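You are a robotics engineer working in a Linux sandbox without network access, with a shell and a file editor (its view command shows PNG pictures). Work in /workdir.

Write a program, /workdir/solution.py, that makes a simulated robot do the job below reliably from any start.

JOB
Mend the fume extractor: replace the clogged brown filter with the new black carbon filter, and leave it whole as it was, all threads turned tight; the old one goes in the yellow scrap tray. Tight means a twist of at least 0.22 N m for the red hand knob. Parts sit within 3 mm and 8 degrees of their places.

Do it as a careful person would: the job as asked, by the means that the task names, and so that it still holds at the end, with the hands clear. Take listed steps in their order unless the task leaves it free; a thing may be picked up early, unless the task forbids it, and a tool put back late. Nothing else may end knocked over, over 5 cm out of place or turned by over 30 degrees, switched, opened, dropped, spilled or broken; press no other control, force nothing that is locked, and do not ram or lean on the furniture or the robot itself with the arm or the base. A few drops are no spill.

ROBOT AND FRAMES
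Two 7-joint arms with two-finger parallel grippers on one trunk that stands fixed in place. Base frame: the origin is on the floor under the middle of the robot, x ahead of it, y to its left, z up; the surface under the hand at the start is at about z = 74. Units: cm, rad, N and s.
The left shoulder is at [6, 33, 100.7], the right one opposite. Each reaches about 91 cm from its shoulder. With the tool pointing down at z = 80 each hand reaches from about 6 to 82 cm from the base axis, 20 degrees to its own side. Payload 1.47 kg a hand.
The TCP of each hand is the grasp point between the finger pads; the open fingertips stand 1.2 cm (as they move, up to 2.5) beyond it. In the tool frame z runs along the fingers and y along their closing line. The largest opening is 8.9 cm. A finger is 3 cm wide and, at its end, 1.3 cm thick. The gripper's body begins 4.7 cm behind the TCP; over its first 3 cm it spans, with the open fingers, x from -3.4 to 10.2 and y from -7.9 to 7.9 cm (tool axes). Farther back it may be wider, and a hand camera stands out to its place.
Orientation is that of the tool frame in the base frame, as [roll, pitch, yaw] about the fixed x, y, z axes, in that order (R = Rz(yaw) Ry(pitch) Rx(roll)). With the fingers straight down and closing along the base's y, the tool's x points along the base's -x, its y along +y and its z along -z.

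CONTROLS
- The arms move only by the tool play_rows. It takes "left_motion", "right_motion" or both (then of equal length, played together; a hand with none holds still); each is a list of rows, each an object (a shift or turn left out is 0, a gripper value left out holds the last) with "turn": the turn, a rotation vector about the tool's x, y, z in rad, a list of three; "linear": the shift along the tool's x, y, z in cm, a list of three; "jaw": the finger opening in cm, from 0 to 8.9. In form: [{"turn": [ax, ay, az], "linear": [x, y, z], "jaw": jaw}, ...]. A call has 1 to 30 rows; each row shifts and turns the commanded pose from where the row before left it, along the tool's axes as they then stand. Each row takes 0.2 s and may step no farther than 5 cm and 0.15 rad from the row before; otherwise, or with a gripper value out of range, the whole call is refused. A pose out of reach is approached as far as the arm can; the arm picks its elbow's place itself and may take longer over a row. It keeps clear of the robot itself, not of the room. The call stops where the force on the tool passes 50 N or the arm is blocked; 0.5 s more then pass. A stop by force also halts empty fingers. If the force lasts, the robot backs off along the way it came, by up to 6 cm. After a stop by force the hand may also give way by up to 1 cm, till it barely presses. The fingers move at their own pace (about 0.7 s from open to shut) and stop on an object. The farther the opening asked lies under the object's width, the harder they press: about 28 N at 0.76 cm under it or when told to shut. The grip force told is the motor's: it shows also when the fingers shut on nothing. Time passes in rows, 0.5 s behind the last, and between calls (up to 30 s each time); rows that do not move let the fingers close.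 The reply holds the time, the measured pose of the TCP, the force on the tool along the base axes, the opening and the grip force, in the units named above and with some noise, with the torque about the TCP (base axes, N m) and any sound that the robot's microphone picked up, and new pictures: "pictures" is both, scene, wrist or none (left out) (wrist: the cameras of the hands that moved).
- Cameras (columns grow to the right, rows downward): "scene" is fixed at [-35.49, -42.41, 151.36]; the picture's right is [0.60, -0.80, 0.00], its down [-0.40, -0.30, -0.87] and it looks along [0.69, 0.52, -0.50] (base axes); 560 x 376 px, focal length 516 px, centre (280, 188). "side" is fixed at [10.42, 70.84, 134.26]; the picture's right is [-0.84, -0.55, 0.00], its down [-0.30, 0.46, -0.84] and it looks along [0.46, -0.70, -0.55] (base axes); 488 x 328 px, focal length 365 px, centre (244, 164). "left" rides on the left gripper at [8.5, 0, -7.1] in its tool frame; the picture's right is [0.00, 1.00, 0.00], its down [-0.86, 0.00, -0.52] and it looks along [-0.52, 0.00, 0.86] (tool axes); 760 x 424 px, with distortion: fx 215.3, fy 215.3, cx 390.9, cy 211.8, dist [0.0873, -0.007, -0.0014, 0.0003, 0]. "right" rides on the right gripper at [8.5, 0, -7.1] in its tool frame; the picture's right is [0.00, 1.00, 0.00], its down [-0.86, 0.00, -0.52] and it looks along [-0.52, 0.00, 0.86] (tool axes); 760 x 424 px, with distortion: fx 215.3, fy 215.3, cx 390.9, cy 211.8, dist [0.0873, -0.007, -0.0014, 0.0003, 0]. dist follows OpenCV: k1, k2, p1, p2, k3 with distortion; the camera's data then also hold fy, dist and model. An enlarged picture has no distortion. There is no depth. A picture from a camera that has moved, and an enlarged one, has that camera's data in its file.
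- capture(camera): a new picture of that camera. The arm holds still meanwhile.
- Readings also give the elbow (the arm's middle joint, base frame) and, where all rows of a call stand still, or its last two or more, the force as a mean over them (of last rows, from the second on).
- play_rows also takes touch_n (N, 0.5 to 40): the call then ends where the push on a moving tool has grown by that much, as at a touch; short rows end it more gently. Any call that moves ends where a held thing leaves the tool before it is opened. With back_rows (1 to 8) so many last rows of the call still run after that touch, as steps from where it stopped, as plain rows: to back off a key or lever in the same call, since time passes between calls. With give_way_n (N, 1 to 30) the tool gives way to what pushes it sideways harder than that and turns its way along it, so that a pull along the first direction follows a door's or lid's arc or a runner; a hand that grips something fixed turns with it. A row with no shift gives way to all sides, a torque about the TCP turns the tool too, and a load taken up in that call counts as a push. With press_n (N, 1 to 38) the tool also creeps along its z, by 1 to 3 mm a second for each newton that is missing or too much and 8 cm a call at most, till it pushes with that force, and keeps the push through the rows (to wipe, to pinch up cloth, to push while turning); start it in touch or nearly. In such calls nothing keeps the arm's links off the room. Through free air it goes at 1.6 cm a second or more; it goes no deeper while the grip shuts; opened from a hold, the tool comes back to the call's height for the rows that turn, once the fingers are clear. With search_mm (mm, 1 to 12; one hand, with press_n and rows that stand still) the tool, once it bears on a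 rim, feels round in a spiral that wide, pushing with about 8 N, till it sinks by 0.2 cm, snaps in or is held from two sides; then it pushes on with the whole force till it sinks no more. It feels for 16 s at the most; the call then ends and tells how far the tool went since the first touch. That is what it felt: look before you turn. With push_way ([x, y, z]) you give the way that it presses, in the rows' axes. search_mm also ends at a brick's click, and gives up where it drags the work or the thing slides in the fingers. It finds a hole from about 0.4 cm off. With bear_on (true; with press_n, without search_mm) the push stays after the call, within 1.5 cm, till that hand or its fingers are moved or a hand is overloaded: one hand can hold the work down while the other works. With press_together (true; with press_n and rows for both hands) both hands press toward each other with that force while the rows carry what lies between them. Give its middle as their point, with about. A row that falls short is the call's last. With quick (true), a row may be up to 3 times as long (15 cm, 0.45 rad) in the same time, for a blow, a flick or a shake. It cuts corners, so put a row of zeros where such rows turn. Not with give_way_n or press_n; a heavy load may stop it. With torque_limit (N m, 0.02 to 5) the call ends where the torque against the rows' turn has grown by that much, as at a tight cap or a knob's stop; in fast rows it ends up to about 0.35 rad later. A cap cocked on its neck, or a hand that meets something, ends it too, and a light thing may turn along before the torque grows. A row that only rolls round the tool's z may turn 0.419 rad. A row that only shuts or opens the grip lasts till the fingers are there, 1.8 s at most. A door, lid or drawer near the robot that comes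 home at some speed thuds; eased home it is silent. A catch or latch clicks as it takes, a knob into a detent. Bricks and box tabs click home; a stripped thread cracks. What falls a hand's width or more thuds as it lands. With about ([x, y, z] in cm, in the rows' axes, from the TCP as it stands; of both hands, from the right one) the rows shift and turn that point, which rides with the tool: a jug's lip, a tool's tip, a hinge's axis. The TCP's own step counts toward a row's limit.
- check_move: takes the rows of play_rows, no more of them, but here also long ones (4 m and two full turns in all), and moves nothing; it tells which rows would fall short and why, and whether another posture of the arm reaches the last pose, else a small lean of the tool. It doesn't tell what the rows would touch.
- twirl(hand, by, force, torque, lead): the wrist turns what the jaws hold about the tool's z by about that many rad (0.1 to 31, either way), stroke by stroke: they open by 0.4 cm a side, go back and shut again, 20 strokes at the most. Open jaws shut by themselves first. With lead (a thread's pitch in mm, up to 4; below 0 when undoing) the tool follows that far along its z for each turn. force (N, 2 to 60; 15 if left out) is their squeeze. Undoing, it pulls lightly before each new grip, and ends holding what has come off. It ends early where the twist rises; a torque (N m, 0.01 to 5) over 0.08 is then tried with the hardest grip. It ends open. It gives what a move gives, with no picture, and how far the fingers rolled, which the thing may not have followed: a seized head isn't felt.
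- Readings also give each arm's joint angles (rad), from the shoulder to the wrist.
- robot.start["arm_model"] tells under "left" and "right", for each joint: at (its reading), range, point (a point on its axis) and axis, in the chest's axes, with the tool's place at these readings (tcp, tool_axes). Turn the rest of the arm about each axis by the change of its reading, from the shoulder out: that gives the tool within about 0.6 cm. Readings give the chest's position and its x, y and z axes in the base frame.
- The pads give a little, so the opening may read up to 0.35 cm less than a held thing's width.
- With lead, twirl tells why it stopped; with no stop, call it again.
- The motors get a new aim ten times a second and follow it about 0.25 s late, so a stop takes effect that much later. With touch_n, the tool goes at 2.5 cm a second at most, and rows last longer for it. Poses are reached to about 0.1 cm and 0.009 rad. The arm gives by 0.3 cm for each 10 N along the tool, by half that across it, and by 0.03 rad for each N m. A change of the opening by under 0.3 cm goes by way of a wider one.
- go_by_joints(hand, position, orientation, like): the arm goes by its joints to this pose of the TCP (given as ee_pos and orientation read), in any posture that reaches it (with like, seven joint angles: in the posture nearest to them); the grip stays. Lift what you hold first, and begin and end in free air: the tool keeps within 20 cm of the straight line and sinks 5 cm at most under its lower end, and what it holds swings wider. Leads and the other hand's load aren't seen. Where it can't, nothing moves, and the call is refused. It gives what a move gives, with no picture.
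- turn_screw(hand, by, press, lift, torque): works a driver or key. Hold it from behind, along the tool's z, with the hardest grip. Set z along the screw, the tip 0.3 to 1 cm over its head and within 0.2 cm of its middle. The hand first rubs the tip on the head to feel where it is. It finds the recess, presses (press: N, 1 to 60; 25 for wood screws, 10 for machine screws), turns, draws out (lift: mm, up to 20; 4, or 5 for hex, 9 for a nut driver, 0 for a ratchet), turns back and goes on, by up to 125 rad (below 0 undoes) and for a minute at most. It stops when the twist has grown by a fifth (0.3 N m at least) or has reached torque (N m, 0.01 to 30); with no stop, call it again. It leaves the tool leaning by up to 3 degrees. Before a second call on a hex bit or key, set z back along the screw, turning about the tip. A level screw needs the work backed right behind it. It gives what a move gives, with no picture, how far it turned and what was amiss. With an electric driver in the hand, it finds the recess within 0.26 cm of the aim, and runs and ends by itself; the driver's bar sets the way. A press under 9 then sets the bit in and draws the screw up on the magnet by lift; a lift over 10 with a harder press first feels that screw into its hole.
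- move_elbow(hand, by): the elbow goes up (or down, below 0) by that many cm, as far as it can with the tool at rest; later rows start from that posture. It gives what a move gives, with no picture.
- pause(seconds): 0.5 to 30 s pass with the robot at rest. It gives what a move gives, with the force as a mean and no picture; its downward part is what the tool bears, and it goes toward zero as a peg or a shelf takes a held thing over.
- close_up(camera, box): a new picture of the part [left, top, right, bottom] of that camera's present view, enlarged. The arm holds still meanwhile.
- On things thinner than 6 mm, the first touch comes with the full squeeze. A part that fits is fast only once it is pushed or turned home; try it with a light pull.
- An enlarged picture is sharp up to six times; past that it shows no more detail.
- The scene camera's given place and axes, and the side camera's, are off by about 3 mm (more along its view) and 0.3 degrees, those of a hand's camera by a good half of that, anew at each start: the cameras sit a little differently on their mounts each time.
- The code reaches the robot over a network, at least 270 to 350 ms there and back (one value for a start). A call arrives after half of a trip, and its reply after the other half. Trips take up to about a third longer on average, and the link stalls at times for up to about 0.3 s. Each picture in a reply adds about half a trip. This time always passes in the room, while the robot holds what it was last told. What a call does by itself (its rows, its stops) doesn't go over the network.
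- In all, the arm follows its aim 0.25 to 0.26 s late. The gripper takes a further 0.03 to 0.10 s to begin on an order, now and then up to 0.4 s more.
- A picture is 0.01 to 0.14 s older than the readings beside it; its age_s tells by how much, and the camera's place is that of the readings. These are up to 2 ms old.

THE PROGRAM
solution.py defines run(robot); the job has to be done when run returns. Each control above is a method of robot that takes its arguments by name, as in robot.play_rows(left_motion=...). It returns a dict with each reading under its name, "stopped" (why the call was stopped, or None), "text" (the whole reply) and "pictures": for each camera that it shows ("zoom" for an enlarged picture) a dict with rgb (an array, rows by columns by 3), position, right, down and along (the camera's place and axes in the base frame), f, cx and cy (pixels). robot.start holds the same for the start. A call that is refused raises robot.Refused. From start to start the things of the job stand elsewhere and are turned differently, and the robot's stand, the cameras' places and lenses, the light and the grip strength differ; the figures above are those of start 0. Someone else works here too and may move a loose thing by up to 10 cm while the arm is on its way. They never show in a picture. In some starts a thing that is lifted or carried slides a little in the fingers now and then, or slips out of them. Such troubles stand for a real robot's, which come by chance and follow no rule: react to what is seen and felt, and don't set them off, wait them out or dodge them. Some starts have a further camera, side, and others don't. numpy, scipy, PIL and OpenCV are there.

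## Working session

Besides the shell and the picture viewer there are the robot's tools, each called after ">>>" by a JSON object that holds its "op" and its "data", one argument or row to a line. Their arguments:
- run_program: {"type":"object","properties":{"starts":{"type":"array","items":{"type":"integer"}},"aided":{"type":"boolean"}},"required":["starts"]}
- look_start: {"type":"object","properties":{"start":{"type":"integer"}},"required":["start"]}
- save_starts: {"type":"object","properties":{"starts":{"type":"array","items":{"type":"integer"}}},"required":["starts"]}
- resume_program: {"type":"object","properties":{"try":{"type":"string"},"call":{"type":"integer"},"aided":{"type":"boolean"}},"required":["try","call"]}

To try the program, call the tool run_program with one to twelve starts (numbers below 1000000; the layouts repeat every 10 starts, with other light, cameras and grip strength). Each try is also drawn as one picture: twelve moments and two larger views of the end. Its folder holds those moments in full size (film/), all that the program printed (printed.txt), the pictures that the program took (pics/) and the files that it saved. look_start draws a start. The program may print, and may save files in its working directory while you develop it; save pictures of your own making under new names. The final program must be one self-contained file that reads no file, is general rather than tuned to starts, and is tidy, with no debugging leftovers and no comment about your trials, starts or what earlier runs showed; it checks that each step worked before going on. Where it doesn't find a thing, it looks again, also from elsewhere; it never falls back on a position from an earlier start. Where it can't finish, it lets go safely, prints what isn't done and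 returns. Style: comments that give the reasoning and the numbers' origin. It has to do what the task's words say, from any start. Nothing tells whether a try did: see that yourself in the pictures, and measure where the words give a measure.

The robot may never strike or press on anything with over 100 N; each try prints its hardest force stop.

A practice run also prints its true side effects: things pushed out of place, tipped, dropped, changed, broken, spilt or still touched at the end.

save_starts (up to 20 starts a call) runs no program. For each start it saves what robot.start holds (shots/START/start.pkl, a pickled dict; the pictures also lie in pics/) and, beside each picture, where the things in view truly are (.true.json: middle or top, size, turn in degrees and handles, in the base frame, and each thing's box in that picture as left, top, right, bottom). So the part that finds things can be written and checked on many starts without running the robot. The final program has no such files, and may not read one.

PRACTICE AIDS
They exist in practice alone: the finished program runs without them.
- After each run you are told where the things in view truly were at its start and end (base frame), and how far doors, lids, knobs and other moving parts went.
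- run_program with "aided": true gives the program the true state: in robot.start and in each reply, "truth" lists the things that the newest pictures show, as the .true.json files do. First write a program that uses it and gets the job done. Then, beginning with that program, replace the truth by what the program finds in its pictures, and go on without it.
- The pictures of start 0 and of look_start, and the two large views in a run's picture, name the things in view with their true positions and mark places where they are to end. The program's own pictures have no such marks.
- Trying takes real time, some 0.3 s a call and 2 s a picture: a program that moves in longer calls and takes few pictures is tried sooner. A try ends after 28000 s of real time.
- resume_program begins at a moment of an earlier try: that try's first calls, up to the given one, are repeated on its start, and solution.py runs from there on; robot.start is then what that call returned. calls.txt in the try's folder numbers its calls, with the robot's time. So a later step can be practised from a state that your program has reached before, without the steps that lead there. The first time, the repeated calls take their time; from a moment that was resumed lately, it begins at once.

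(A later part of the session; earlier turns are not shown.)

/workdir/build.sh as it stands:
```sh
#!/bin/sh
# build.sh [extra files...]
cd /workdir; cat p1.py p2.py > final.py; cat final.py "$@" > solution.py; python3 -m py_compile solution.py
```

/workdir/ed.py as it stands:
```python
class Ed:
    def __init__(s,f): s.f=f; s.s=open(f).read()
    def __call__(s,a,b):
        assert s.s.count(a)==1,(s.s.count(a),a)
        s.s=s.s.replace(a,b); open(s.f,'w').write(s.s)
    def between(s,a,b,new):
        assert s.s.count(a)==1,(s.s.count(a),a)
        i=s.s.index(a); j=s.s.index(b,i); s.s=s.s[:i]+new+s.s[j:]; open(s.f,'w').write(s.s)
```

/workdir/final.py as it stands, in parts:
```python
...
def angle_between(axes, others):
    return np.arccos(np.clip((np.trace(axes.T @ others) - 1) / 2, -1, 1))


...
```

```bash
cd /workdir && python3 - <<'E'
from ed import Ed
e=Ed('p2.py')
e('- any(angle_between(tool.R, axes) < 0.4','- sum(angle_between(tool.R, axes) < 0.4')
E
./build.sh dev.py ex6.py
```

```text
(no output)
```

>>> {"op": "run_program", "data": {
  "starts": [36,38,31],
  "aided": true
}}

```text
start 36: the program ran to its end; ended at 912 s after 355 calls; force stops 0; side effects: none; picture: runs/021_start36/film.png
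truly, at the start (base frame, cm): black carbon filter middle [42.8, -2.3, 75.3], turned 72.0 degrees; wire guard middle [55.5, 6.0, 83.0], turned -90.0 degrees; red hand knob middle [55.5, 6.0, 85.5], turned -90.0 degrees; clogged brown filter middle [55.5, 6.0, 81.9], turned -90.0 degrees; fume scrap top [41.5, 22.5, 74.4], turned -90.0 degrees; yellow scrap tray middle [41.5, 22.5, 75.5], turned -90.0 degrees; brown probe block middle [34.7, -25.5, 75.2], turned -84.0 degrees; brown probe block middle [34.7, -30.3, 75.2], turned -90.0 degrees; white end stop middle [53.0, -28.0, 75.6], turned -90.0 degrees; clear press plate middle [43.5, -35.0, 75.6], turned -90.0 degrees; brown probe block middle [34.7, -35.1, 75.2], turned -83.0 degrees
truly, at the end (base frame, cm): black carbon filter middle [42.7, -2.4, 75.3], turned 72.0 degrees; wire guard middle [54.0, -11.1, 75.4], turned -42.0 degrees; red hand knob middle [38.3, 10.4, 75.0], turned 7.0 degrees; clogged brown filter middle [55.5, 6.0, 81.9], turned -90.0 degrees; fume scrap top [41.5, 22.5, 74.4], turned -90.0 degrees; white end stop middle [53.0, -28.6, 75.6], turned -99.0 degrees; white end stop middle [61.2, -29.0, 75.6], turned 90.0 degrees; brown probe block middle [34.7, -25.5, 75.2], turned -84.0 degrees; clear press plate middle [43.5, -35.0, 75.6], turned -90.0 degrees; brown probe block middle [34.7, -30.3, 75.2], turned -90.0 degrees; leaflet middle [78.2, 5.1, 87.3], turned -89.0 degrees; brown probe block middle [34.7, -35.1, 75.2], turned -83.0 degrees; brown probe block middle [34.7, -39.9, 75.2], turned -96.0 degrees; yellow scrap tray middle [41.5, 22.5, 75.5], turned -90.0 degrees; brown probe block middle [34.7, -44.7, 75.2], turned -89.0 degrees; brown probe block middle [34.7, -49.5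, 75.2], turned -92.0 degrees

start 38: the program ran to its end; ended at 978 s after 207 calls; force stops 0; side effects: fume guard on the floor; picture: runs/021_start38/film.png
truly, at the start (base frame, cm): black carbon filter middle [43.0, -20.6, 75.3], turned 82.0 degrees; wire guard middle [60.5, -9.0, 83.0], turned -90.0 degrees; red hand knob middle [60.5, -9.0, 85.5], turned -90.0 degrees; clogged brown filter middle [60.5, -9.0, 81.9], turned -90.0 degrees; fume scrap top [46.5, 7.5, 74.4], turned -90.0 degrees; brown probe block middle [39.7, -40.5, 75.2], turned -84.0 degrees; brown probe block middle [39.7, -45.3, 75.2], turned -90.0 degrees; brown probe block middle [39.7, -50.1, 75.2], turned -83.0 degrees; white end stop middle [58.0, -43.0, 75.6], turned -90.0 degrees; yellow scrap tray middle [46.5, 7.5, 75.5], turned -90.0 degrees; clear press plate middle [48.5, -50.0, 75.6], turned -90.0 degrees; brown probe block middle [39.7, -54.9, 75.2], turned -96.0 degrees
truly, at the end (base frame, cm): black carbon filter middle [43.0, -20.6, 75.3], turned 82.0 degrees; wire guard middle [24.7, -10.3, 4.1], turned -103.0 degrees; red hand knob middle [57.1, -22.6, 75.0], turned -134.0 degrees; clogged brown filter middle [60.5, -9.0, 81.9], turned -90.0 degrees; fume scrap top [46.5, 7.5, 74.4], turned -90.0 degrees; yellow scrap tray middle [46.5, 7.5, 75.5], turned -90.0 degrees; leaflet middle [79.8, -17.8, 87.3], turned -89.0 degrees; brown probe block middle [39.7, -45.3, 75.2], turned -90.0 degrees; brown probe block middle [39.7, -40.5, 75.2], turned -84.0 degrees; brown probe block middle [39.7, -50.1, 75.2], turned -83.0 degrees; brown probe block middle [39.7, -54.9, 75.2], turned -96.0 degrees; brown probe block middle [39.7,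 -59.7, 75.2], turned -89.0 degrees; clear press plate middle [48.5, -50.0, 75.6], turned -90.0 degrees; brown probe block middle [39.7, -64.5, 75.2], turned -92.0 degrees
EXC Unfinished('the wire guard is not to be found within reach of either hand')

start 31: the program ran to its end; ended at 776 s after 285 calls; force stops 0; side effects: none; picture: runs/021_start31/film.png
truly, at the start (base frame, cm): black carbon filter middle [42.2, -21.0, 75.3], turned 21.0 degrees; wire guard middle [55.5, -4.0, 83.0], turned -90.0 degrees; red hand knob middle [55.5, -4.0, 85.5], turned -90.0 degrees; clogged brown filter middle [55.5, -4.0, 81.9], turned -90.0 degrees; fume scrap top [41.5, 12.5, 74.4], turned -90.0 degrees; yellow scrap tray middle [41.5, 12.5, 75.5], turned -90.0 degrees; brown probe block middle [34.7, -35.5, 75.2], turned -84.0 degrees; brown probe block middle [34.7, -40.3, 75.2], turned -90.0 degrees
truly, at the end (base frame, cm): black carbon filter middle [41.3, -21.1, 75.3], turned 17.0 degrees; wire guard middle [38.4, -3.9, 75.4], turned 29.0 degrees; red hand knob middle [56.5, 9.7, 75.0], turned -148.0 degrees; clogged brown filter middle [55.5, -4.0, 81.9], turned -90.0 degrees; fume scrap top [41.5, 12.5, 74.4], turned -90.0 degrees; yellow scrap tray middle [41.5, 12.5, 75.5], turned -90.0 degrees; brown probe block middle [34.7, -35.5, 75.2], turned -84.0 degrees; brown probe block middle [34.7, -40.3, 75.2], turned -90.0 degrees; white end stop middle [53.0, -38.0, 75.6], turned -90.0 degrees; leaflet middle [79.0, -10.9, 87.3], turned -96.0 degrees; clear press plate middle [43.5, -45.0, 75.6], turned -90.0 degrees; brown probe block middle [34.7, -45.1, 75.2], turned -83.0 degrees; white end stop middle [61.2, -39.0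, 75.6], turned 90.0 degrees
```

```bash
cd /workdir && for s in 36 38 31; do cat runs/021_start$s/res.txt; grep -n "DROP\|Trying\|setup" runs/021_start$s/trace.txt; done; grep -n -A45 "DROP 1" runs/021_start38/trace.txt | cut -c1-200 | grep -v "survey\|scan black" | head -60
```

```text
0 n80 at [  0. -27.   1.] tilt 180 -> ok 80s tilt 0
1 n130 at [-19.  -7.   2.] tilt 176 -> ok 85s tilt 0
2 n216 at [-14.  -1.   2.] tilt 175 -> ok 123s tilt 0
3 n287 at [-24.   1.   1.] tilt 180 -> ok 138s tilt 0
37:DROP 0 n80 at [  0. -27.   1.] tilt 180
69:DROP 1 n130 at [-19.  -7.   2.] tilt 176
79:Trying again: the hand did not get where it was sent.
133:DROP 2 n216 at [-14.  -1.   2.] tilt 175
148:Trying again: the fingers did not get down to the wire guard.
181:DROP 3 n287 at [-24.   1.   1.] tilt 180
221:Trying again: the wire guard is not in place yet.
0 n92 at [-37.  -1. -70.] tilt 37
36:DROP 0 n92 at [-37.  -1. -70.] tilt 37
0 n78 at [ -1. -21.   1.] tilt 180 -> ok 95s tilt 0
1 n135 at [ -3. -28.   1.] tilt 0 -> ok 33s tilt 0
2 n170 at [ -5. -20.   1.] tilt 180 -> ok 52s tilt 0
3 n226 at [ -5. -19.   1.] tilt 180 -> ok 145s tilt 0
36:DROP 0 n78 at [ -1. -21.   1.] tilt 180
72:DROP 1 n135 at [ -3. -28.   1.] tilt 0
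93:DROP 2 n170 at [ -5. -20.   1.] tilt 180
131:DROP 3 n226 at [ -5. -19.   1.] tilt 180
158:Trying again: the wire guard is not in place yet.
```

```bash
cd /workdir && sed -n '69,100p;205,235p' runs/021_start36/trace.txt | cut -c1-200 | grep -v "survey\|scan black"; echo; sed -n '131,175p' runs/021_start31/trace.txt | cut -c1-200 | grep -v "survey\|scan black"
```

```text
DROP 1 n130 at [-19.  -7.   2.] tilt 176
130  431.2 bring wire guard
130  431.2 let_go
134  437.4 scan wire guard 
134  437.4 see wire guard None
136  440.5 scan wire guard 0.99 [35.95 -1.37 75.43] tilt 175.4 spin 150  TRUE [36.0, -1.4, 75.6] 176 -1.0
138  456.1 see wire guard [35.98 -1.4  75.47] tilt 176.1 spin 178  TRUE [36.0, -1.4, 75.6] 176 -1.0
139  456.1 grasp [31.8  2.8 76.9] tool tilt 50 toward 137 cam -135 clear 0.4
Trying again: the hand did not get where it was sent.
141  462.4 let_go
   144  471.8 go_by [42.74, 6.1, 103.88] F [-0.9, -0.7, 0.3] gap 4.78 j [0.5, -0.1, 0.1, 1.9, 0.0, 1.3, -2.2] 
147  475.6 see wire guard [36.   -1.34 75.4 ] tilt 175.5 spin -177  TRUE [36.0, -1.4, 75.6] 176 -1.0
148  475.6 grasp [35.9  4.5 77.2] tool tilt 47 toward 94 cam -1 clear 0.4
151  488.3 see wire guard [35.91 -1.45 75.51] tilt 176.0 spin -171  TRUE [36.0, -1.4, 75.6] 176 -1.0
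151  488.3 pick wire guard
152  488.3 grasp [35.9  4.4 77.3] tool tilt 47 toward 93 cam -1 clear 0.3
   153  491.1 play_ [35.75, 7.86, 80.32] F [0.2, -0.5, 0.6] gap 1.79 j [0.5, 0.0, -0.1, 2.7, 1.7, 0.7, -1.1] 
   156  496.7 play_ [35.78, 4.23, 77.42] F [-0.4, -0.8, 3.8] gap 0.64 j [0.6, 0.2, -0.0, 2.6, 1.8, 0.7, -1.2] 
157  498.2 park
   162  510.9 play_ [53.28, -10.69, 83.5] F [0.4, -0.1, -0.7] gap 0.58 j [1.9, 1.3, -1.2, 1.7, 3.1, -0.0, 3.0] stopped in row 13 (left hand): the force on the tool changed by as much as was asked; the
   163  512.2 play_ [53.28, -10.7, 83.5] F [-0.5, -0.6, 0.2] gap 4.83 j [1.9, 1.3, -1.2, 1.7, 3.1, -0.0, 3.0] 
165  516.0 set_down [ 54.47920831 -10.99725517  74.00332746] True
166  516.0 scan wire guard 0.87 [ 50.94 -10.77  75.38] tilt 0.2 spin 20  TRUE [50.9, -10.8, 75.4] 0 -101.0
166  516.0 see wire guard [ 50.94 -10.77  75.38] tilt 0.2 spin 20  TRUE [50.9, -10.8, 75.4] 0 -101.0
166  516.0 let_go
170  532.0 see wire guard [ 50.94 -10.77  75.33] tilt 0.4 spin 20  TRUE [50.9, -10.8, 75.4] 0 -101.0
      check left hand would fall short: row 1, 2, 3 (row 1: the arm is stretched; short by 1.9 cm and 0.401 rad; another p
      check left hand would fall short: row 1, 2, 3 (row 1: the arm is stretched; short by 1.9 cm and 0.279 rad; another p
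313  833.8 set_down [ 54.47920831 -10.99725517  74.00332746] False
      check left hand would fall short: row 4 (row 4: the arm is stretched; short by 5.6 cm and 0.367 rad; no clear postur
      check left hand would fall short: row 3, 4 (row 3: joint 1 at its end (1 is at the shoulder); short by 4.1 cm and 0.
      check left hand would fall short: row 4 (row 4: the arm is stretched; short by 4.3 cm and 0.279 rad; no clear postur
      check left hand would fall short: row 3, 4 (row 3: joint 1 at its end (1 is at the shoulder); short by 3.1 cm and 0.
      check left hand would fall short: row 10 (row 10: joint 7 at its end (1 is at the shoulder); short by 2.5 cm and 0.4
      check left hand would fall short: row 3, 4 (row 3: joint 1 at its end (1 is at the shoulder); short by 1.9 cm and 0.
      check left hand would fall short: row 6, 10 (row 6: the arm would meet the robot's body; short by 2.8 cm and 0.524 r
      check left hand would fall short: row 4 (row 4: joint 1 at its end (1 is at the shoulder); short by 7.3 cm and 0.593
      check left hand would fall short: row 5 (row 5: joint 1 at its end (1 is at the shoulder); short by 5.2 cm and 0.436
      check left hand would fall short: row 5 (row 5: joint 1 at its end (1 is at the shoulder); short by 2.5 cm and 0.209
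   327  850.8 play_ [41.04, -13.5, 83.19] F [0.1, 0.6, -0.3] gap 0.55 j [3.1, -1.4, -2.0, 1.3, -0.1, 1.4, -0.3] stopped in row 13 (left hand): the force on the tool changed by as much as was asked; th
   328  852.3 play_ [41.02, -13.51, 83.17] F [-0.7, 0.2, -0.1] gap 4.76 j [3.1, -1.4, -2.0, 1.3, -0.1, 1.4, -0.3] 
330  855.5 set_down [ 39.97920831 -13.99725517  74.00332746] True
331  855.5 scan wire guard 0.85 [ 41.88 -13.42  75.42] tilt 1.3 spin 17  TRUE [42.0, -13.5, 75.4] 0 -42.0
331  855.5 see wire guard [ 41.88 -13.42  75.42] tilt 1.3 spin 17  TRUE [42.0, -13.5, 75.4] 0 -42.0
Trying again: the wire guard is not in place yet.
331  855.5 let_go
   335  878.3 go_by [42.31, 5.9, 103.77] F [-0.6, 0.2, 1.0] gap 4.76 j [0.6, -0.1, 0.0, 1.9, 0.0, 1.3, -2.2] 
338  882.8 see wire guard [ 42.01 -13.46  75.35] tilt 0.4 spin 18  TRUE [42.0, -13.5, 75.4] 0 -42.0
339  882.8 grasp [ 42.  -13.5  78.5] tool tilt 0 toward -180 cam -165 clear 1.6
341  889.3 see wire guard [ 41.98 -13.46  75.38] tilt 0.3 spin 18  TRUE [42.0, -13.5, 75.4] 0 -42.0
341  889.3 pick wire guard
342  889.3 grasp [ 42.  -13.5  78.5] tool tilt 0 toward -180 cam -165 clear 1.6
   346  897.5 play_ [41.97, -13.47, 78.65] F [-0.6, -0.1, -0.1] gap 2.4 j [0.8, 0.6, 0.2, 1.7, -0.1, 0.8, -1.9] 
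348  899.0 check_grip held [0.07 0.   4.67] [ 41.84 -13.44  77.36] tilt 0.0 spin 18  TRUE [41.9, -13.4, 77.3] 0 -42.0
348  899.0 park
   352  907.9 play_ [53.97, -11.15, 78.64] F [-0.1, -1.2, 0.2] gap 2.4 j [0.6, 0.8, 0.1, 1.4, -0.2, 0.9, -2.0] stopped in row 12 (left hand): the force on the tool changed by as much as was asked; the
   353  909.2 play_ [53.91, -11.02, 78.65] F [0.4, 0.1, -0.5] gap 4.81 j [0.6, 0.8, 0.1, 1.4, -0.2, 0.9, -2.0] 

DROP 3 n226 at [ -5. -19.   1.] tilt 180
226  630.5 bring wire guard
226  630.5 let_go
230  636.8 scan wire guard 
230  636.8 see wire guard None
232  639.3 scan wire guard 
233  639.3 scan wire guard 0.79 [ 50.38 -22.98  75.44] tilt 179.8 spin 90  TRUE [50.4, -23.0, 75.5] 180 108.0
235  666.0 see wire guard [ 50.44 -23.02  75.37] tilt 179.7 spin -40  TRUE [50.4, -23.0, 75.5] 180 108.0
236  666.0 grasp [ 46.6 -27.4  77.1] tool tilt 47 toward -131 cam 139 clear 0.8
239  676.1 scan wire guard 0.69 [ 50.41 -22.97  75.41] tilt 179.5 spin 162  TRUE [50.4, -23.0, 75.5] 180 108.0
239  676.1 see wire guard [ 50.41 -22.97  75.41] tilt 179.5 spin 162  TRUE [50.4, -23.0, 75.5] 180 108.0
239  676.1 pick wire guard
240  676.1 grasp [ 46.6 -27.4  77.2] tool tilt 47 toward -130 cam 139 clear 0.8
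   242  689.1 play_ [44.53, -29.94, 80.26] F [-0.1, 0.2, 0.2] gap 1.78 j [1.4, -0.8, -1.8, 2.9, 0.1, -0.1, -3.0] 
   245  694.4 play_ [46.72, -27.31, 77.58] F [0.1, 0.8, 8.3] gap 0.66 j [1.6, -0.9, -2.0, 2.8, -0.1, -0.2, -3.0] 
246  695.9 park
      check right hand would fall short: row 10 (row 10: joint 2, 7 at its end (1 is at the shoulder); short by 0.8 cm and
      check right hand would fall short: row 6, 7, 8, 9, 10 (row 6: joint 1, 6 at its end (1 is at the shoulder); short by
      check right hand would fall short: row 6, 7, 8, 9 (row 6: joint 1, 6 at its end (1 is at the shoulder); short by 2.3
      check right hand would fall short: row 5, 6, 7, 8 (row 5: joint 1, 6 at its end (1 is at the shoulder); short by 1.1
   254  707.1 play_ [39.38, -6.66, 83.72] F [0.6, -0.7, 0.7] gap 0.58 j [2.0, -0.9, -1.7, 2.6, 1.0, 0.3, -0.9] stopped in row 12 (right hand): the force on the tool changed by as much as was asked; th
   255  708.7 play_ [39.5, -6.77, 83.68] F [-0.6, 0.6, 0.0] gap 4.81 j [2.0, -0.9, -1.7, 2.6, 1.0, 0.3, -0.9] 
257  712.0 set_down [39.4671073  -5.49478012 74.0437966 ] True
258  712.0 scan wire guard 0.84 [ 39.75 -11.6   75.91] tilt 5.5 spin 29  TRUE [39.8, -11.6, 75.9] 5 29.0
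258  712.0 see wire guard [ 39.75 -11.6   75.91] tilt 5.5 spin 29  TRUE [39.8, -11.6, 75.9] 5 29.0
Trying again: the wire guard is not in place yet.
258  712.0 let_go
   262  741.0 go_by [42.4, -4.45, 103.84] F [-0.3, -0.2, -0.9] gap 4.81 j [0.5, -0.1, 0.2, 1.9, 0.0, 1.3, -2.3] 
265  745.1 see wire guard [ 39.8  -11.65  75.88] tilt 5.6 spin 29  TRUE [39.8, -11.6, 75.9] 5 29.0
266  745.1 grasp [ 39.7 -11.4  79. ] tool tilt 6 toward 101 cam 165 clear 2.3
268  751.6 see wire guard [ 39.81 -11.64  75.9 ] tilt 5.4 spin 29  TRUE [39.8, -11.6, 75.9] 5 29.0
268  751.6 pick wire guard
269  751.6 grasp [ 39.8 -11.3  79. ] tool tilt 5 toward 97 cam 165 clear 2.3
   276  763.2 play_ [39.82, -11.33, 79.04] F [0.2, -0.8, 0.3] gap 2.35 j [0.4, 0.1, 0.2, 2.5, -0.2, 0.6, -2.1] 
278  764.6 check_grip held [-0.01  0.    4.56] [ 39.82 -11.55  77.88] tilt 5.2 spin 29  TRUE [39.8, -11.5, 77.8] 5 29.0
278  764.6 park
   282  772.5 play_ [38.4, -3.98, 78.55] F [0.5, -0.1, 0.3] gap 2.35 j [0.5, 0.2, 0.3, 2.4, -0.1, 0.6, -2.1] stopped in row 13 (right hand): the force on the tool changed by as much as was asked; the 
   283  773.8 play_ [38.39, -3.98, 78.55] F [-0.6, 0.0, 0.2] gap 4.75 j [0.5, 0.2, 0.3, 2.4, -0.1, 0.6, -2.1] 
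284  775.5 set_down [38.4671073  -3.99478012 74.0437966 ] True
285  775.5 see wire guard [38.41 -3.95 75.41] tilt 0.0 spin 29  TRUE [38.4, -3.9, 75.4] 0 29.0
```

```bash
cd /workdir && ./build.sh dev.py
```

```text
(no output)
```

>>> {"op": "run_program", "data": {
  "starts": [54,55,56,57,58,59,60,61,62,63,64,65],
  "aided": true
}}

```text
start 54: the program ran to its end; ended at 668 s after 215 calls; force stops 0; side effects: none; picture: runs/022_start54/film.png
truly, at the start (base frame, cm): black carbon filter middle [55.6, -19.8, 75.3], turned 151.0 degrees; wire guard middle [65.5, -4.0, 83.0], turned -90.0 degrees; red hand knob middle [65.5, -4.0, 85.5], turned -90.0 degrees; clogged brown filter middle [65.5, -4.0, 81.9], turned -90.0 degrees; fume scrap top [51.5, 12.5, 74.4], turned -90.0 degrees; yellow scrap tray middle [51.5, 12.5, 75.5], turned -90.0 degrees; brown probe block middle [44.7, -35.5, 75.2], turned -84.0 degrees
truly, at the end (base frame, cm): black carbon filter middle [65.5, -4.1, 81.9], turned 149.0 degrees; wire guard middle [65.6, -4.0, 83.0], turned -90.0 degrees; red hand knob middle [65.5, -4.0, 85.4], turned -133.0 degrees; clogged brown filter middle [51.5, 12.3, 75.7], turned -88.0 degrees; fume scrap top [51.5, 12.5, 74.4], turned -90.0 degrees; yellow scrap tray middle [51.5, 12.5, 75.5], turned -90.0 degrees; leaflet middle [86.6, -7.8, 87.3], turned -101.0 degrees; brown probe block middle [44.7, -35.5, 75.2], turned -84.0 degrees
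Done: the black filter is in, the knob is tight and the brown filter lies in the tray.

start 55: the program ran to its end; ended at 669 s after 199 calls; force stops 0; side effects: none; picture: runs/022_start55/film.png
truly, at the start (base frame, cm): black carbon filter middle [52.7, 1.2, 75.3], turned 111.0 degrees; wire guard middle [65.5, 11.0, 83.0], turned -90.0 degrees; red hand knob middle [65.5, 11.0, 85.5], turned -90.0 degrees; clogged brown filter middle [65.5, 11.0, 81.9], turned -90.0 degrees; fume scrap top [51.5, 27.5, 74.4], turned -90.0 degrees; yellow scrap tray middle [51.5, 27.5, 75.5], turned -90.0 degrees; brown probe block middle [44.7, -20.5, 75.2], turned -84.0 degrees; brown probe block middle [44.7, -25.3, 75.2], turned -90.0 degrees; white end stop middle [63.0, -23.0, 75.6], turned -90.0 degrees; brown probe block middle [44.7, -30.1, 75.2], turned -83.0 degrees; clear press plate middle [53.5, -30.0, 75.6], turned -90.0 degrees
truly, at the end (base frame, cm): black carbon filter middle [65.4, 11.0, 81.9], turned 114.0 degrees; wire guard middle [65.4, 11.0, 83.0], turned -89.0 degrees; red hand knob middle [65.5, 11.0, 85.4], turned 57.0 degrees; clogged brown filter middle [51.4, 27.4, 75.7], turned -93.0 degrees; fume scrap top [51.5, 27.5, 74.4], turned -90.0 degrees; yellow scrap tray middle [51.5, 27.5, 75.5], turned -90.0 degrees; leaflet middle [85.2, 5.3, 87.3], turned -96.0 degrees; brown probe block middle [44.7, -44.5, 75.2], turned -92.0 degrees; brown probe block middle [44.7, -39.7, 75.2], turned -89.0 degrees; brown probe block middle [44.7, -34.9, 75.2], turned -96.0 degrees; brown probe block middle [44.7, -30.1, 75.2], turned -83.0 degrees; brown probe block middle [44.7, -20.5, 75.2], turned -84.0 degrees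; sample strip middle [53.5, -51.5, 75.5], turned -90.0 degrees; brown probe block middle [44.7, -25.3, 75.2], turned -90.0 degrees
Done: the black filter is in, the knob is tight and the brown filter lies in the tray.

start 56: the program ran to its end; ended at 678 s after 217 calls; force stops 0; side effects: none; picture: runs/022_start56/film.png
truly, at the start (base frame, cm): black carbon filter middle [42.8, -2.3, 75.3], turned 72.0 degrees; wire guard middle [55.5, 6.0, 83.0], turned -90.0 degrees; red hand knob middle [55.5, 6.0, 85.5], turned -90.0 degrees; clogged brown filter middle [55.5, 6.0, 81.9], turned -90.0 degrees; fume scrap top [41.5, 22.5, 74.4], turned -90.0 degrees; yellow scrap tray middle [41.5, 22.5, 75.5], turned -90.0 degrees; brown probe block middle [34.7, -25.5, 75.2], turned -84.0 degrees; brown probe block middle [34.7, -30.3, 75.2], turned -90.0 degrees
truly, at the end (base frame, cm): black carbon filter middle [55.5, 6.0, 81.9], turned 75.0 degrees; wire guard middle [55.5, 6.1, 83.0], turned -90.0 degrees; red hand knob middle [55.5, 6.0, 85.4], turned 57.0 degrees; clogged brown filter middle [41.6, 22.5, 75.7], turned -92.0 degrees; fume scrap top [41.5, 22.5, 74.4], turned -90.0 degrees; yellow scrap tray middle [41.5, 22.5, 75.5], turned -90.0 degrees; brown probe block middle [34.7, -44.7, 75.2], turned -89.0 degrees; brown probe block middle [34.7, -49.5, 75.2], turned -92.0 degrees; brown probe block middle [34.7, -39.9, 75.2], turned -96.0 degrees; brown probe block middle [34.7, -35.1, 75.2], turned -83.0 degrees; brown probe block middle [34.7, -30.3, 75.2], turned -90.0 degrees; clear press plate middle [43.5, -35.0, 75.6], turned -90.0 degrees; sample strip middle [43.5, -56.5, 75.5], turned -90.0 degrees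; leaflet middle [78.2, 5.1, 87.3], turned -89.0 degrees; brown probe block middle [34.7, -25.5, 75.2], turned -84.0 degrees
Done: the black filter is in, the knob is tight and the brown filter lies in the tray.

start 57: the program ran to its end; ended at 672 s after 204 calls; force stops 0; side effects: none; picture: runs/022_start57/film.png
truly, at the start (base frame, cm): black carbon filter middle [45.7, -9.6, 75.3], turned 133.0 degrees; wire guard middle [60.5, -4.0, 83.0], turned -90.0 degrees; red hand knob middle [60.5, -4.0, 85.5], turned -90.0 degrees; clogged brown filter middle [60.5, -4.0, 81.9], turned -90.0 degrees; fume scrap top [46.5, 12.5, 74.4], turned -90.0 degrees; yellow scrap tray middle [46.5, 12.5, 75.5], turned -90.0 degrees; brown probe block middle [39.7, -35.5, 75.2], turned -84.0 degrees; brown probe block middle [39.7, -40.3, 75.2], turned -90.0 degrees
truly, at the end (base frame, cm): black carbon filter middle [60.6, -4.0, 81.9], turned 130.0 degrees; wire guard middle [60.6, -4.1, 83.0], turned -90.0 degrees; red hand knob middle [60.5, -4.0, 85.4], turned -134.0 degrees; clogged brown filter middle [46.5, 12.6, 75.7], turned -88.0 degrees; fume scrap top [46.5, 12.5, 74.4], turned -90.0 degrees; yellow scrap tray middle [46.5, 12.5, 75.5], turned -90.0 degrees; brown probe block middle [39.7, -35.5, 75.2], turned -84.0 degrees; leaflet middle [87.3, -5.1, 87.3], turned -78.0 degrees
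Done: the black filter is in, the knob is tight and the brown filter lies in the tray.

start 58: the program ran to its end; ended at 699 s after 227 calls; force stops 0; side effects: none; picture: runs/022_start58/film.png
truly, at the start (base frame, cm): black carbon filter middle [43.0, -20.6, 75.3], turned 82.0 degrees; wire guard middle [60.5, -9.0, 83.0], turned -90.0 degrees; red hand knob middle [60.5, -9.0, 85.5], turned -90.0 degrees; clogged brown filter middle [60.5, -9.0, 81.9], turned -90.0 degrees; fume scrap top [46.5, 7.5, 74.4], turned -90.0 degrees; yellow scrap tray middle [46.5, 7.5, 75.5], turned -90.0 degrees; brown probe block middle [39.7, -40.5, 75.2], turned -84.0 degrees; brown probe block middle [39.7, -45.3, 75.2], turned -90.0 degrees; white end stop middle [58.0, -43.0, 75.6], turned -90.0 degrees; clear press plate middle [48.5, -50.0, 75.6], turned -90.0 degrees; brown probe block middle [39.7, -50.1, 75.2], turned -83.0 degrees
truly, at the end (base frame, cm): black carbon filter middle [60.5, -9.1, 81.9], turned 81.0 degrees; wire guard middle [60.5, -9.0, 83.0], turned -90.0 degrees; red hand knob middle [60.5, -9.0, 85.4], turned -163.0 degrees; clogged brown filter middle [46.7, 7.6, 75.7], turned -88.0 degrees; fume scrap top [46.5, 7.5, 74.4], turned -90.0 degrees; yellow scrap tray middle [46.5, 7.5, 75.5], turned -90.0 degrees; leaflet middle [79.8, -17.8, 87.3], turned -89.0 degrees; brown probe block middle [39.7, -40.5, 75.2], turned -84.0 degrees
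Done: the black filter is in, the knob is tight and the brown filter lies in the tray.

start 59: the program ran to its end; ended at 665 s after 211 calls; force stops 0; side effects: none; picture: runs/022_start59/film.png
truly, at the start (base frame, cm): black carbon filter middle [51.6, -22.7, 75.3], turned 94.0 degrees; wire guard middle [60.5, -4.0, 83.0], turned -90.0 degrees; red hand knob middle [60.5, -4.0, 85.5], turned -90.0 degrees; clogged brown filter middle [60.5, -4.0, 81.9], turned -90.0 degrees; fume scrap top [46.5, 12.5, 74.4], turned -90.0 degrees; yellow scrap tray middle [46.5, 12.5, 75.5], turned -90.0 degrees; brown probe block middle [39.7, -35.5, 75.2], turned -84.0 degrees; brown probe block middle [39.7, -40.3, 75.2], turned -90.0 degrees
truly, at the end (base frame, cm): black carbon filter middle [60.6, -4.0, 81.9], turned 92.0 degrees; wire guard middle [60.6, -3.9, 83.0], turned -90.0 degrees; red hand knob middle [60.5, -4.0, 85.4], turned -134.0 degrees; clogged brown filter middle [46.5, 12.5, 75.7], turned -88.0 degrees; fume scrap top [46.5, 12.5, 74.4], turned -90.0 degrees; yellow scrap tray middle [46.5, 12.5, 75.5], turned -90.0 degrees; leaflet middle [83.6, -10.2, 87.3], turned -108.0 degrees; brown probe block middle [39.7, -35.5, 75.2], turned -84.0 degrees
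Done: the black filter is in, the knob is tight and the brown filter lies in the tray.

start 60: the program ran to its end; ended at 744 s after 234 calls; force stops 0; side effects: none; picture: runs/022_start60/film.png
truly, at the start (base frame, cm): black carbon filter middle [47.7, -1.9, 75.3], turned 130.0 degrees; wire guard middle [60.5, 11.0, 83.0], turned -90.0 degrees; red hand knob middle [60.5, 11.0, 85.5], turned -90.0 degrees; clogged brown filter middle [60.5, 11.0, 81.9], turned -90.0 degrees; fume scrap top [46.5, 27.5, 74.4], turned -90.0 degrees; yellow scrap tray middle [46.5, 27.5, 75.5], turned -90.0 degrees; brown probe block middle [39.7, -20.5, 75.2], turned -84.0 degrees; brown probe block middle [39.7, -25.3, 75.2], turned -90.0 degrees; white end stop middle [58.0, -23.0, 75.6], turned -90.0 degrees
truly, at the end (base frame, cm): black carbon filter middle [60.6, 11.0, 81.9], turned 132.0 degrees; wire guard middle [60.6, 11.0, 83.0], turned -90.0 degrees; red hand knob middle [60.5, 11.0, 85.4], turned 52.0 degrees; clogged brown filter middle [46.9, 27.9, 75.7], turned -93.0 degrees; fume scrap top [46.5, 27.5, 74.4], turned -90.0 degrees; yellow scrap tray middle [46.5, 27.5, 75.5], turned -90.0 degrees; brown probe block middle [39.7, -44.5, 75.2], turned -92.0 degrees; brown probe block middle [39.7, -39.7, 75.2], turned -89.0 degrees; brown probe block middle [39.7, -34.9, 75.2], turned -96.0 degrees; leaflet middle [82.0, 10.9, 87.3], turned -102.0 degrees; brown probe block middle [39.7, -30.1, 75.2], turned -83.0 degrees; sample strip middle [48.5, -51.5, 75.5], turned -90.0 degrees; brown probe block middle [39.7, -25.3, 75.2], turned -90.0 degrees; brown probe block middle [39.7, -20.5, 75.2], turned -84.0 degrees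; clear press plate middle [48.5, -30.0, 75.6], turned -90.0 degrees
Done: the black filter is in, the knob is tight and the brown filter lies in the tray.

start 61: the program ran to its end; ended at 721 s after 228 calls; force stops 0; side effects: none; picture: runs/022_start61/film.png
truly, at the start (base frame, cm): black carbon filter middle [42.2, -21.1, 75.3], turned 21.0 degrees; wire guard middle [55.5, -4.0, 83.0], turned -90.0 degrees; red hand knob middle [55.5, -4.0, 85.5], turned -90.0 degrees; clogged brown filter middle [55.5, -4.0, 81.9], turned -90.0 degrees; fume scrap top [41.5, 12.5, 74.4], turned -90.0 degrees; brown probe block middle [34.7, -35.5, 75.2], turned -84.0 degrees; yellow scrap tray middle [41.5, 12.5, 75.5], turned -90.0 degrees; white end stop middle [53.0, -38.0, 75.6], turned -90.0 degrees; brown probe block middle [34.7, -40.3, 75.2], turned -90.0 degrees; clear press plate middle [43.5, -45.0, 75.6], turned -90.0 degrees; brown probe block middle [34.7, -45.1, 75.2], turned -83.0 degrees; white end stop middle [61.2, -39.0, 75.6], turned 90.0 degrees; brown probe block middle [34.7, -49.9, 75.2], turned -96.0 degrees; leaflet middle [79.0, -10.9, 87.3], turned -96.0 degrees
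truly, at the end (base frame, cm): black carbon filter middle [55.5, -4.0, 81.9], turned 20.0 degrees; wire guard middle [55.6, -4.0, 83.0], turned -90.0 degrees; red hand knob middle [55.5, -4.0, 85.4], turned -140.0 degrees; clogged brown filter middle [41.7, 12.6, 75.7], turned -88.0 degrees; fume scrap top [41.5, 12.5, 74.4], turned -90.0 degrees; yellow scrap tray middle [41.5, 12.5, 75.5], turned -90.0 degrees; leaflet middle [79.0, -10.9, 87.3], turned -96.0 degrees; brown probe block middle [34.7, -35.5, 75.2], turned -84.0 degrees
Done: the black filter is in, the knob is tight and the brown filter lies in the tray.

start 62: the program ran to its end; ended at 674 s after 208 calls; force stops 0; side effects: none; picture: runs/022_start62/film.png
truly, at the start (base frame, cm): black carbon filter middle [43.8, -11.2, 75.3], turned 147.0 degrees; wire guard middle [60.5, 6.0, 83.0], turned -90.0 degrees; red hand knob middle [60.5, 6.0, 85.5], turned -90.0 degrees; clogged brown filter middle [60.5, 6.0, 81.9], turned -90.0 degrees; fume scrap top [46.5, 22.5, 74.4], turned -90.0 degrees; brown probe block middle [39.7, -25.5, 75.2], turned -84.0 degrees; yellow scrap tray middle [46.5, 22.5, 75.5], turned -90.0 degrees; brown probe block middle [39.7, -30.3, 75.2], turned -90.0 degrees
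truly, at the end (base frame, cm): black carbon filter middle [60.6, 6.0, 81.9], turned 149.0 degrees; wire guard middle [60.5, 6.1, 83.0], turned -90.0 degrees; red hand knob middle [60.5, 6.0, 85.4], turned 39.0 degrees; clogged brown filter middle [46.6, 22.8, 75.7], turned -92.0 degrees; fume scrap top [46.5, 22.5, 74.4], turned -90.0 degrees; yellow scrap tray middle [46.5, 22.5, 75.5], turned -90.0 degrees; brown probe block middle [39.7, -44.7, 75.2], turned -89.0 degrees; brown probe block middle [39.7, -49.5, 75.2], turned -92.0 degrees; brown probe block middle [39.7, -39.9, 75.2], turned -96.0 degrees; brown probe block middle [39.7, -35.1, 75.2], turned -83.0 degrees; brown probe block middle [39.7, -30.3, 75.2], turned -90.0 degrees; clear press plate middle [48.5, -35.0, 75.6], turned -90.0 degrees; sample strip middle [48.5, -56.5, 75.5], turned -90.0 degrees; brown probe block middle [39.7, -25.5, 75.2], turned -84.0 degrees; leaflet middle [85.6, 4.2, 87.3], turned -81.0 degrees
Done: the black filter is in, the knob is tight and the brown filter lies in the tray.

start 63: the program ran to its end; ended at 694 s after 220 calls; force stops 0; side effects: none; picture: runs/022_start63/film.png
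truly, at the start (base frame, cm): black carbon filter middle [46.8, -7.8, 75.3], turned -49.0 degrees; wire guard middle [55.5, 6.0, 83.0], turned -90.0 degrees; red hand knob middle [55.5, 6.0, 85.5], turned -90.0 degrees; clogged brown filter middle [55.5, 6.0, 81.9], turned -90.0 degrees; fume scrap top [41.5, 22.5, 74.4], turned -90.0 degrees; yellow scrap tray middle [41.5, 22.5, 75.5], turned -90.0 degrees; brown probe block middle [34.7, -25.5, 75.2], turned -84.0 degrees; brown probe block middle [34.7, -30.3, 75.2], turned -90.0 degrees; white end stop middle [53.0, -28.0, 75.6], turned -90.0 degrees; clear press plate middle [43.5, -35.0, 75.6], turned -90.0 degrees; brown probe block middle [34.7, -35.1, 75.2], turned -83.0 degrees; leaflet middle [76.1, 8.0, 87.3], turned -84.0 degrees; white end stop middle [61.2, -29.0, 75.6], turned 90.0 degrees; brown probe block middle [34.7, -39.9, 75.2], turned -96.0 degrees
truly, at the end (base frame, cm): black carbon filter middle [55.6, 6.0, 81.9], turned -48.0 degrees; wire guard middle [55.5, 6.0, 83.0], turned -90.0 degrees; red hand knob middle [55.5, 6.0, 85.4], turned 52.0 degrees; clogged brown filter middle [41.8, 22.8, 75.7], turned -93.0 degrees; fume scrap top [41.5, 22.5, 74.4], turned -90.0 degrees; yellow scrap tray middle [41.5, 22.5, 75.5], turned -90.0 degrees; brown probe block middle [34.7, -44.7, 75.2], turned -89.0 degrees; brown probe block middle [34.7, -49.5, 75.2], turned -92.0 degrees; brown probe block middle [34.7, -39.9, 75.2], turned -96.0 degrees; brown probe block middle [34.7, -35.1, 75.2], turned -83.0 degrees; leaflet middle [76.1, 8.0, 87.3], turned -84.0 degrees; brown probe block middle [34.7, -30.3, 75.2], turned -90.0 degrees; clear press plate middle [43.5, -35.0, 75.6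], turned -90.0 degrees; sample strip middle [43.5, -56.5, 75.5], turned -90.0 degrees; brown probe block middle [34.7, -25.5, 75.2], turned -84.0 degrees
Done: the black filter is in, the knob is tight and the brown filter lies in the tray.

start 64: the program ran to its end; ended at 688 s after 226 calls; force stops 0; side effects: none; picture: runs/022_start64/film.png
truly, at the start (base frame, cm): black carbon filter middle [55.6, -19.8, 75.3], turned 151.0 degrees; wire guard middle [65.5, -4.0, 83.0], turned -90.0 degrees; red hand knob middle [65.5, -4.0, 85.5], turned -90.0 degrees; clogged brown filter middle [65.5, -4.0, 81.9], turned -90.0 degrees; fume scrap top [51.5, 12.5, 74.4], turned -90.0 degrees; brown probe block middle [44.7, -35.5, 75.2], turned -84.0 degrees; brown probe block middle [44.7, -40.3, 75.2], turned -90.0 degrees; yellow scrap tray middle [51.5, 12.5, 75.5], turned -90.0 degrees; brown probe block middle [44.7, -45.1, 75.2], turned -83.0 degrees; clear press plate middle [53.5, -45.0, 75.6], turned -90.0 degrees; white end stop middle [63.0, -38.0, 75.6], turned -90.0 degrees; brown probe block middle [44.7, -49.9, 75.2], turned -96.0 degrees
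truly, at the end (base frame, cm): black carbon filter middle [65.5, -4.0, 81.9], turned 149.0 degrees; wire guard middle [65.5, -3.9, 83.0], turned -90.0 degrees; red hand knob middle [65.5, -4.0, 85.4], turned -131.0 degrees; clogged brown filter middle [51.5, 12.6, 75.7], turned -88.0 degrees; fume scrap top [51.5, 12.5, 74.4], turned -90.0 degrees; yellow scrap tray middle [51.5, 12.5, 75.5], turned -90.0 degrees; leaflet middle [86.6, -7.8, 87.3], turned -101.0 degrees; brown probe block middle [44.7, -35.5, 75.2], turned -84.0 degrees
Done: the black filter is in, the knob is tight and the brown filter lies in the tray.

start 65: the program ran to its end; ended at 747 s after 291 calls; force stops 0; side effects: none; picture: runs/022_start65/film.png
truly, at the start (base frame, cm): black carbon filter middle [52.7, 1.2, 75.3], turned 111.0 degrees; wire guard middle [65.5, 11.0, 83.0], turned -90.0 degrees; red hand knob middle [65.5, 11.0, 85.5], turned -90.0 degrees; clogged brown filter middle [65.5, 11.0, 81.9], turned -90.0 degrees; fume scrap top [51.5, 27.5, 74.4], turned -90.0 degrees; brown probe block middle [44.7, -20.5, 75.2], turned -84.0 degrees; brown probe block middle [44.7, -25.3, 75.2], turned -90.0 degrees; yellow scrap tray middle [51.5, 27.5, 75.5], turned -90.0 degrees; brown probe block middle [44.7, -30.1, 75.2], turned -83.0 degrees; clear press plate middle [53.5, -30.0, 75.6], turned -90.0 degrees; brown probe block middle [44.7, -34.9, 75.2], turned -96.0 degrees; white end stop middle [63.0, -23.0, 75.6], turned -90.0 degrees
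truly, at the end (base frame, cm): black carbon filter middle [65.6, 10.9, 81.9], turned 113.0 degrees; wire guard middle [65.4, 11.0, 83.0], turned -90.0 degrees; red hand knob middle [65.5, 11.0, 85.4], turned 17.0 degrees; clogged brown filter middle [51.6, 27.5, 75.7], turned -92.0 degrees; fume scrap top [51.5, 27.5, 74.4], turned -90.0 degrees; yellow scrap tray middle [51.5, 27.5, 75.5], turned -90.0 degrees; leaflet middle [85.2, 5.3, 87.3], turned -96.0 degrees; brown probe block middle [44.7, -44.5, 75.2], turned -92.0 degrees; brown probe block middle [44.7, -39.7, 75.2], turned -89.0 degrees; brown probe block middle [44.7, -34.9, 75.2], turned -96.0 degrees; brown probe block middle [44.7, -30.1, 75.2], turned -83.0 degrees; brown probe block middle [44.7, -20.5, 75.2], turned -84.0 degrees; sample strip middle [53.5, -51.5, 75.5], turned -90.0 degrees; brown probe block middle [44.7, -25.3, 75.2], turned -90.0 degrees
Done: the black filter is in, the knob is tight and the brown filter lies in the tray.
```

```bash
cd /workdir; grep -H "Trying" runs/022_start*/trace.txt | cut -c10-130; grep -h "twirl" runs/022_start*/trace.txt | grep -i torque | cut -c1-220 | head -4; grep -n -B6 -A60 "Trying" runs/022_start65/trace.txt | cut -c1-190 | grep -v "survey\|scan black" | uniq -w 30 -c | head -70
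```

```text
start58/trace.txt:Trying again: the wire guard slipped out of the fingers.
start64/trace.txt:Trying again: the wire guard slipped out of the fingers.
   211  658.7 twirl [65.54, -4.01, 87.1] F [0.1, 0.7, 0.6] gap 5.17 j [0.4, 0.8, 0.1, 1.2, -0.1, 1.2, 0.4] the twist at the wrist rose to the torque asked for
   195  660.0 twirl [65.49, 10.98, 86.98] F [0.2, 0.8, 0.3] gap 5.16 j [0.3, 0.6, 0.1, 1.4, -0.0, 1.1, 0.1] the twist at the wrist rose to the torque asked for
   213  671.8 twirl [55.45, 5.97, 87.29] F [0.3, 0.4, 0.2] gap 5.2 j [0.1, 0.4, 0.5, 1.8, -0.3, 1.0, -1.7] the twist at the wrist rose to the torque asked for
   200  662.8 twirl [60.48, -3.99, 87.16] F [-0.6, -0.1, 0.2] gap 5.17 j [0.4, 0.6, 0.1, 1.5, -0.1, 1.1, 0.5] the twist at the wrist rose to the torque asked for
```

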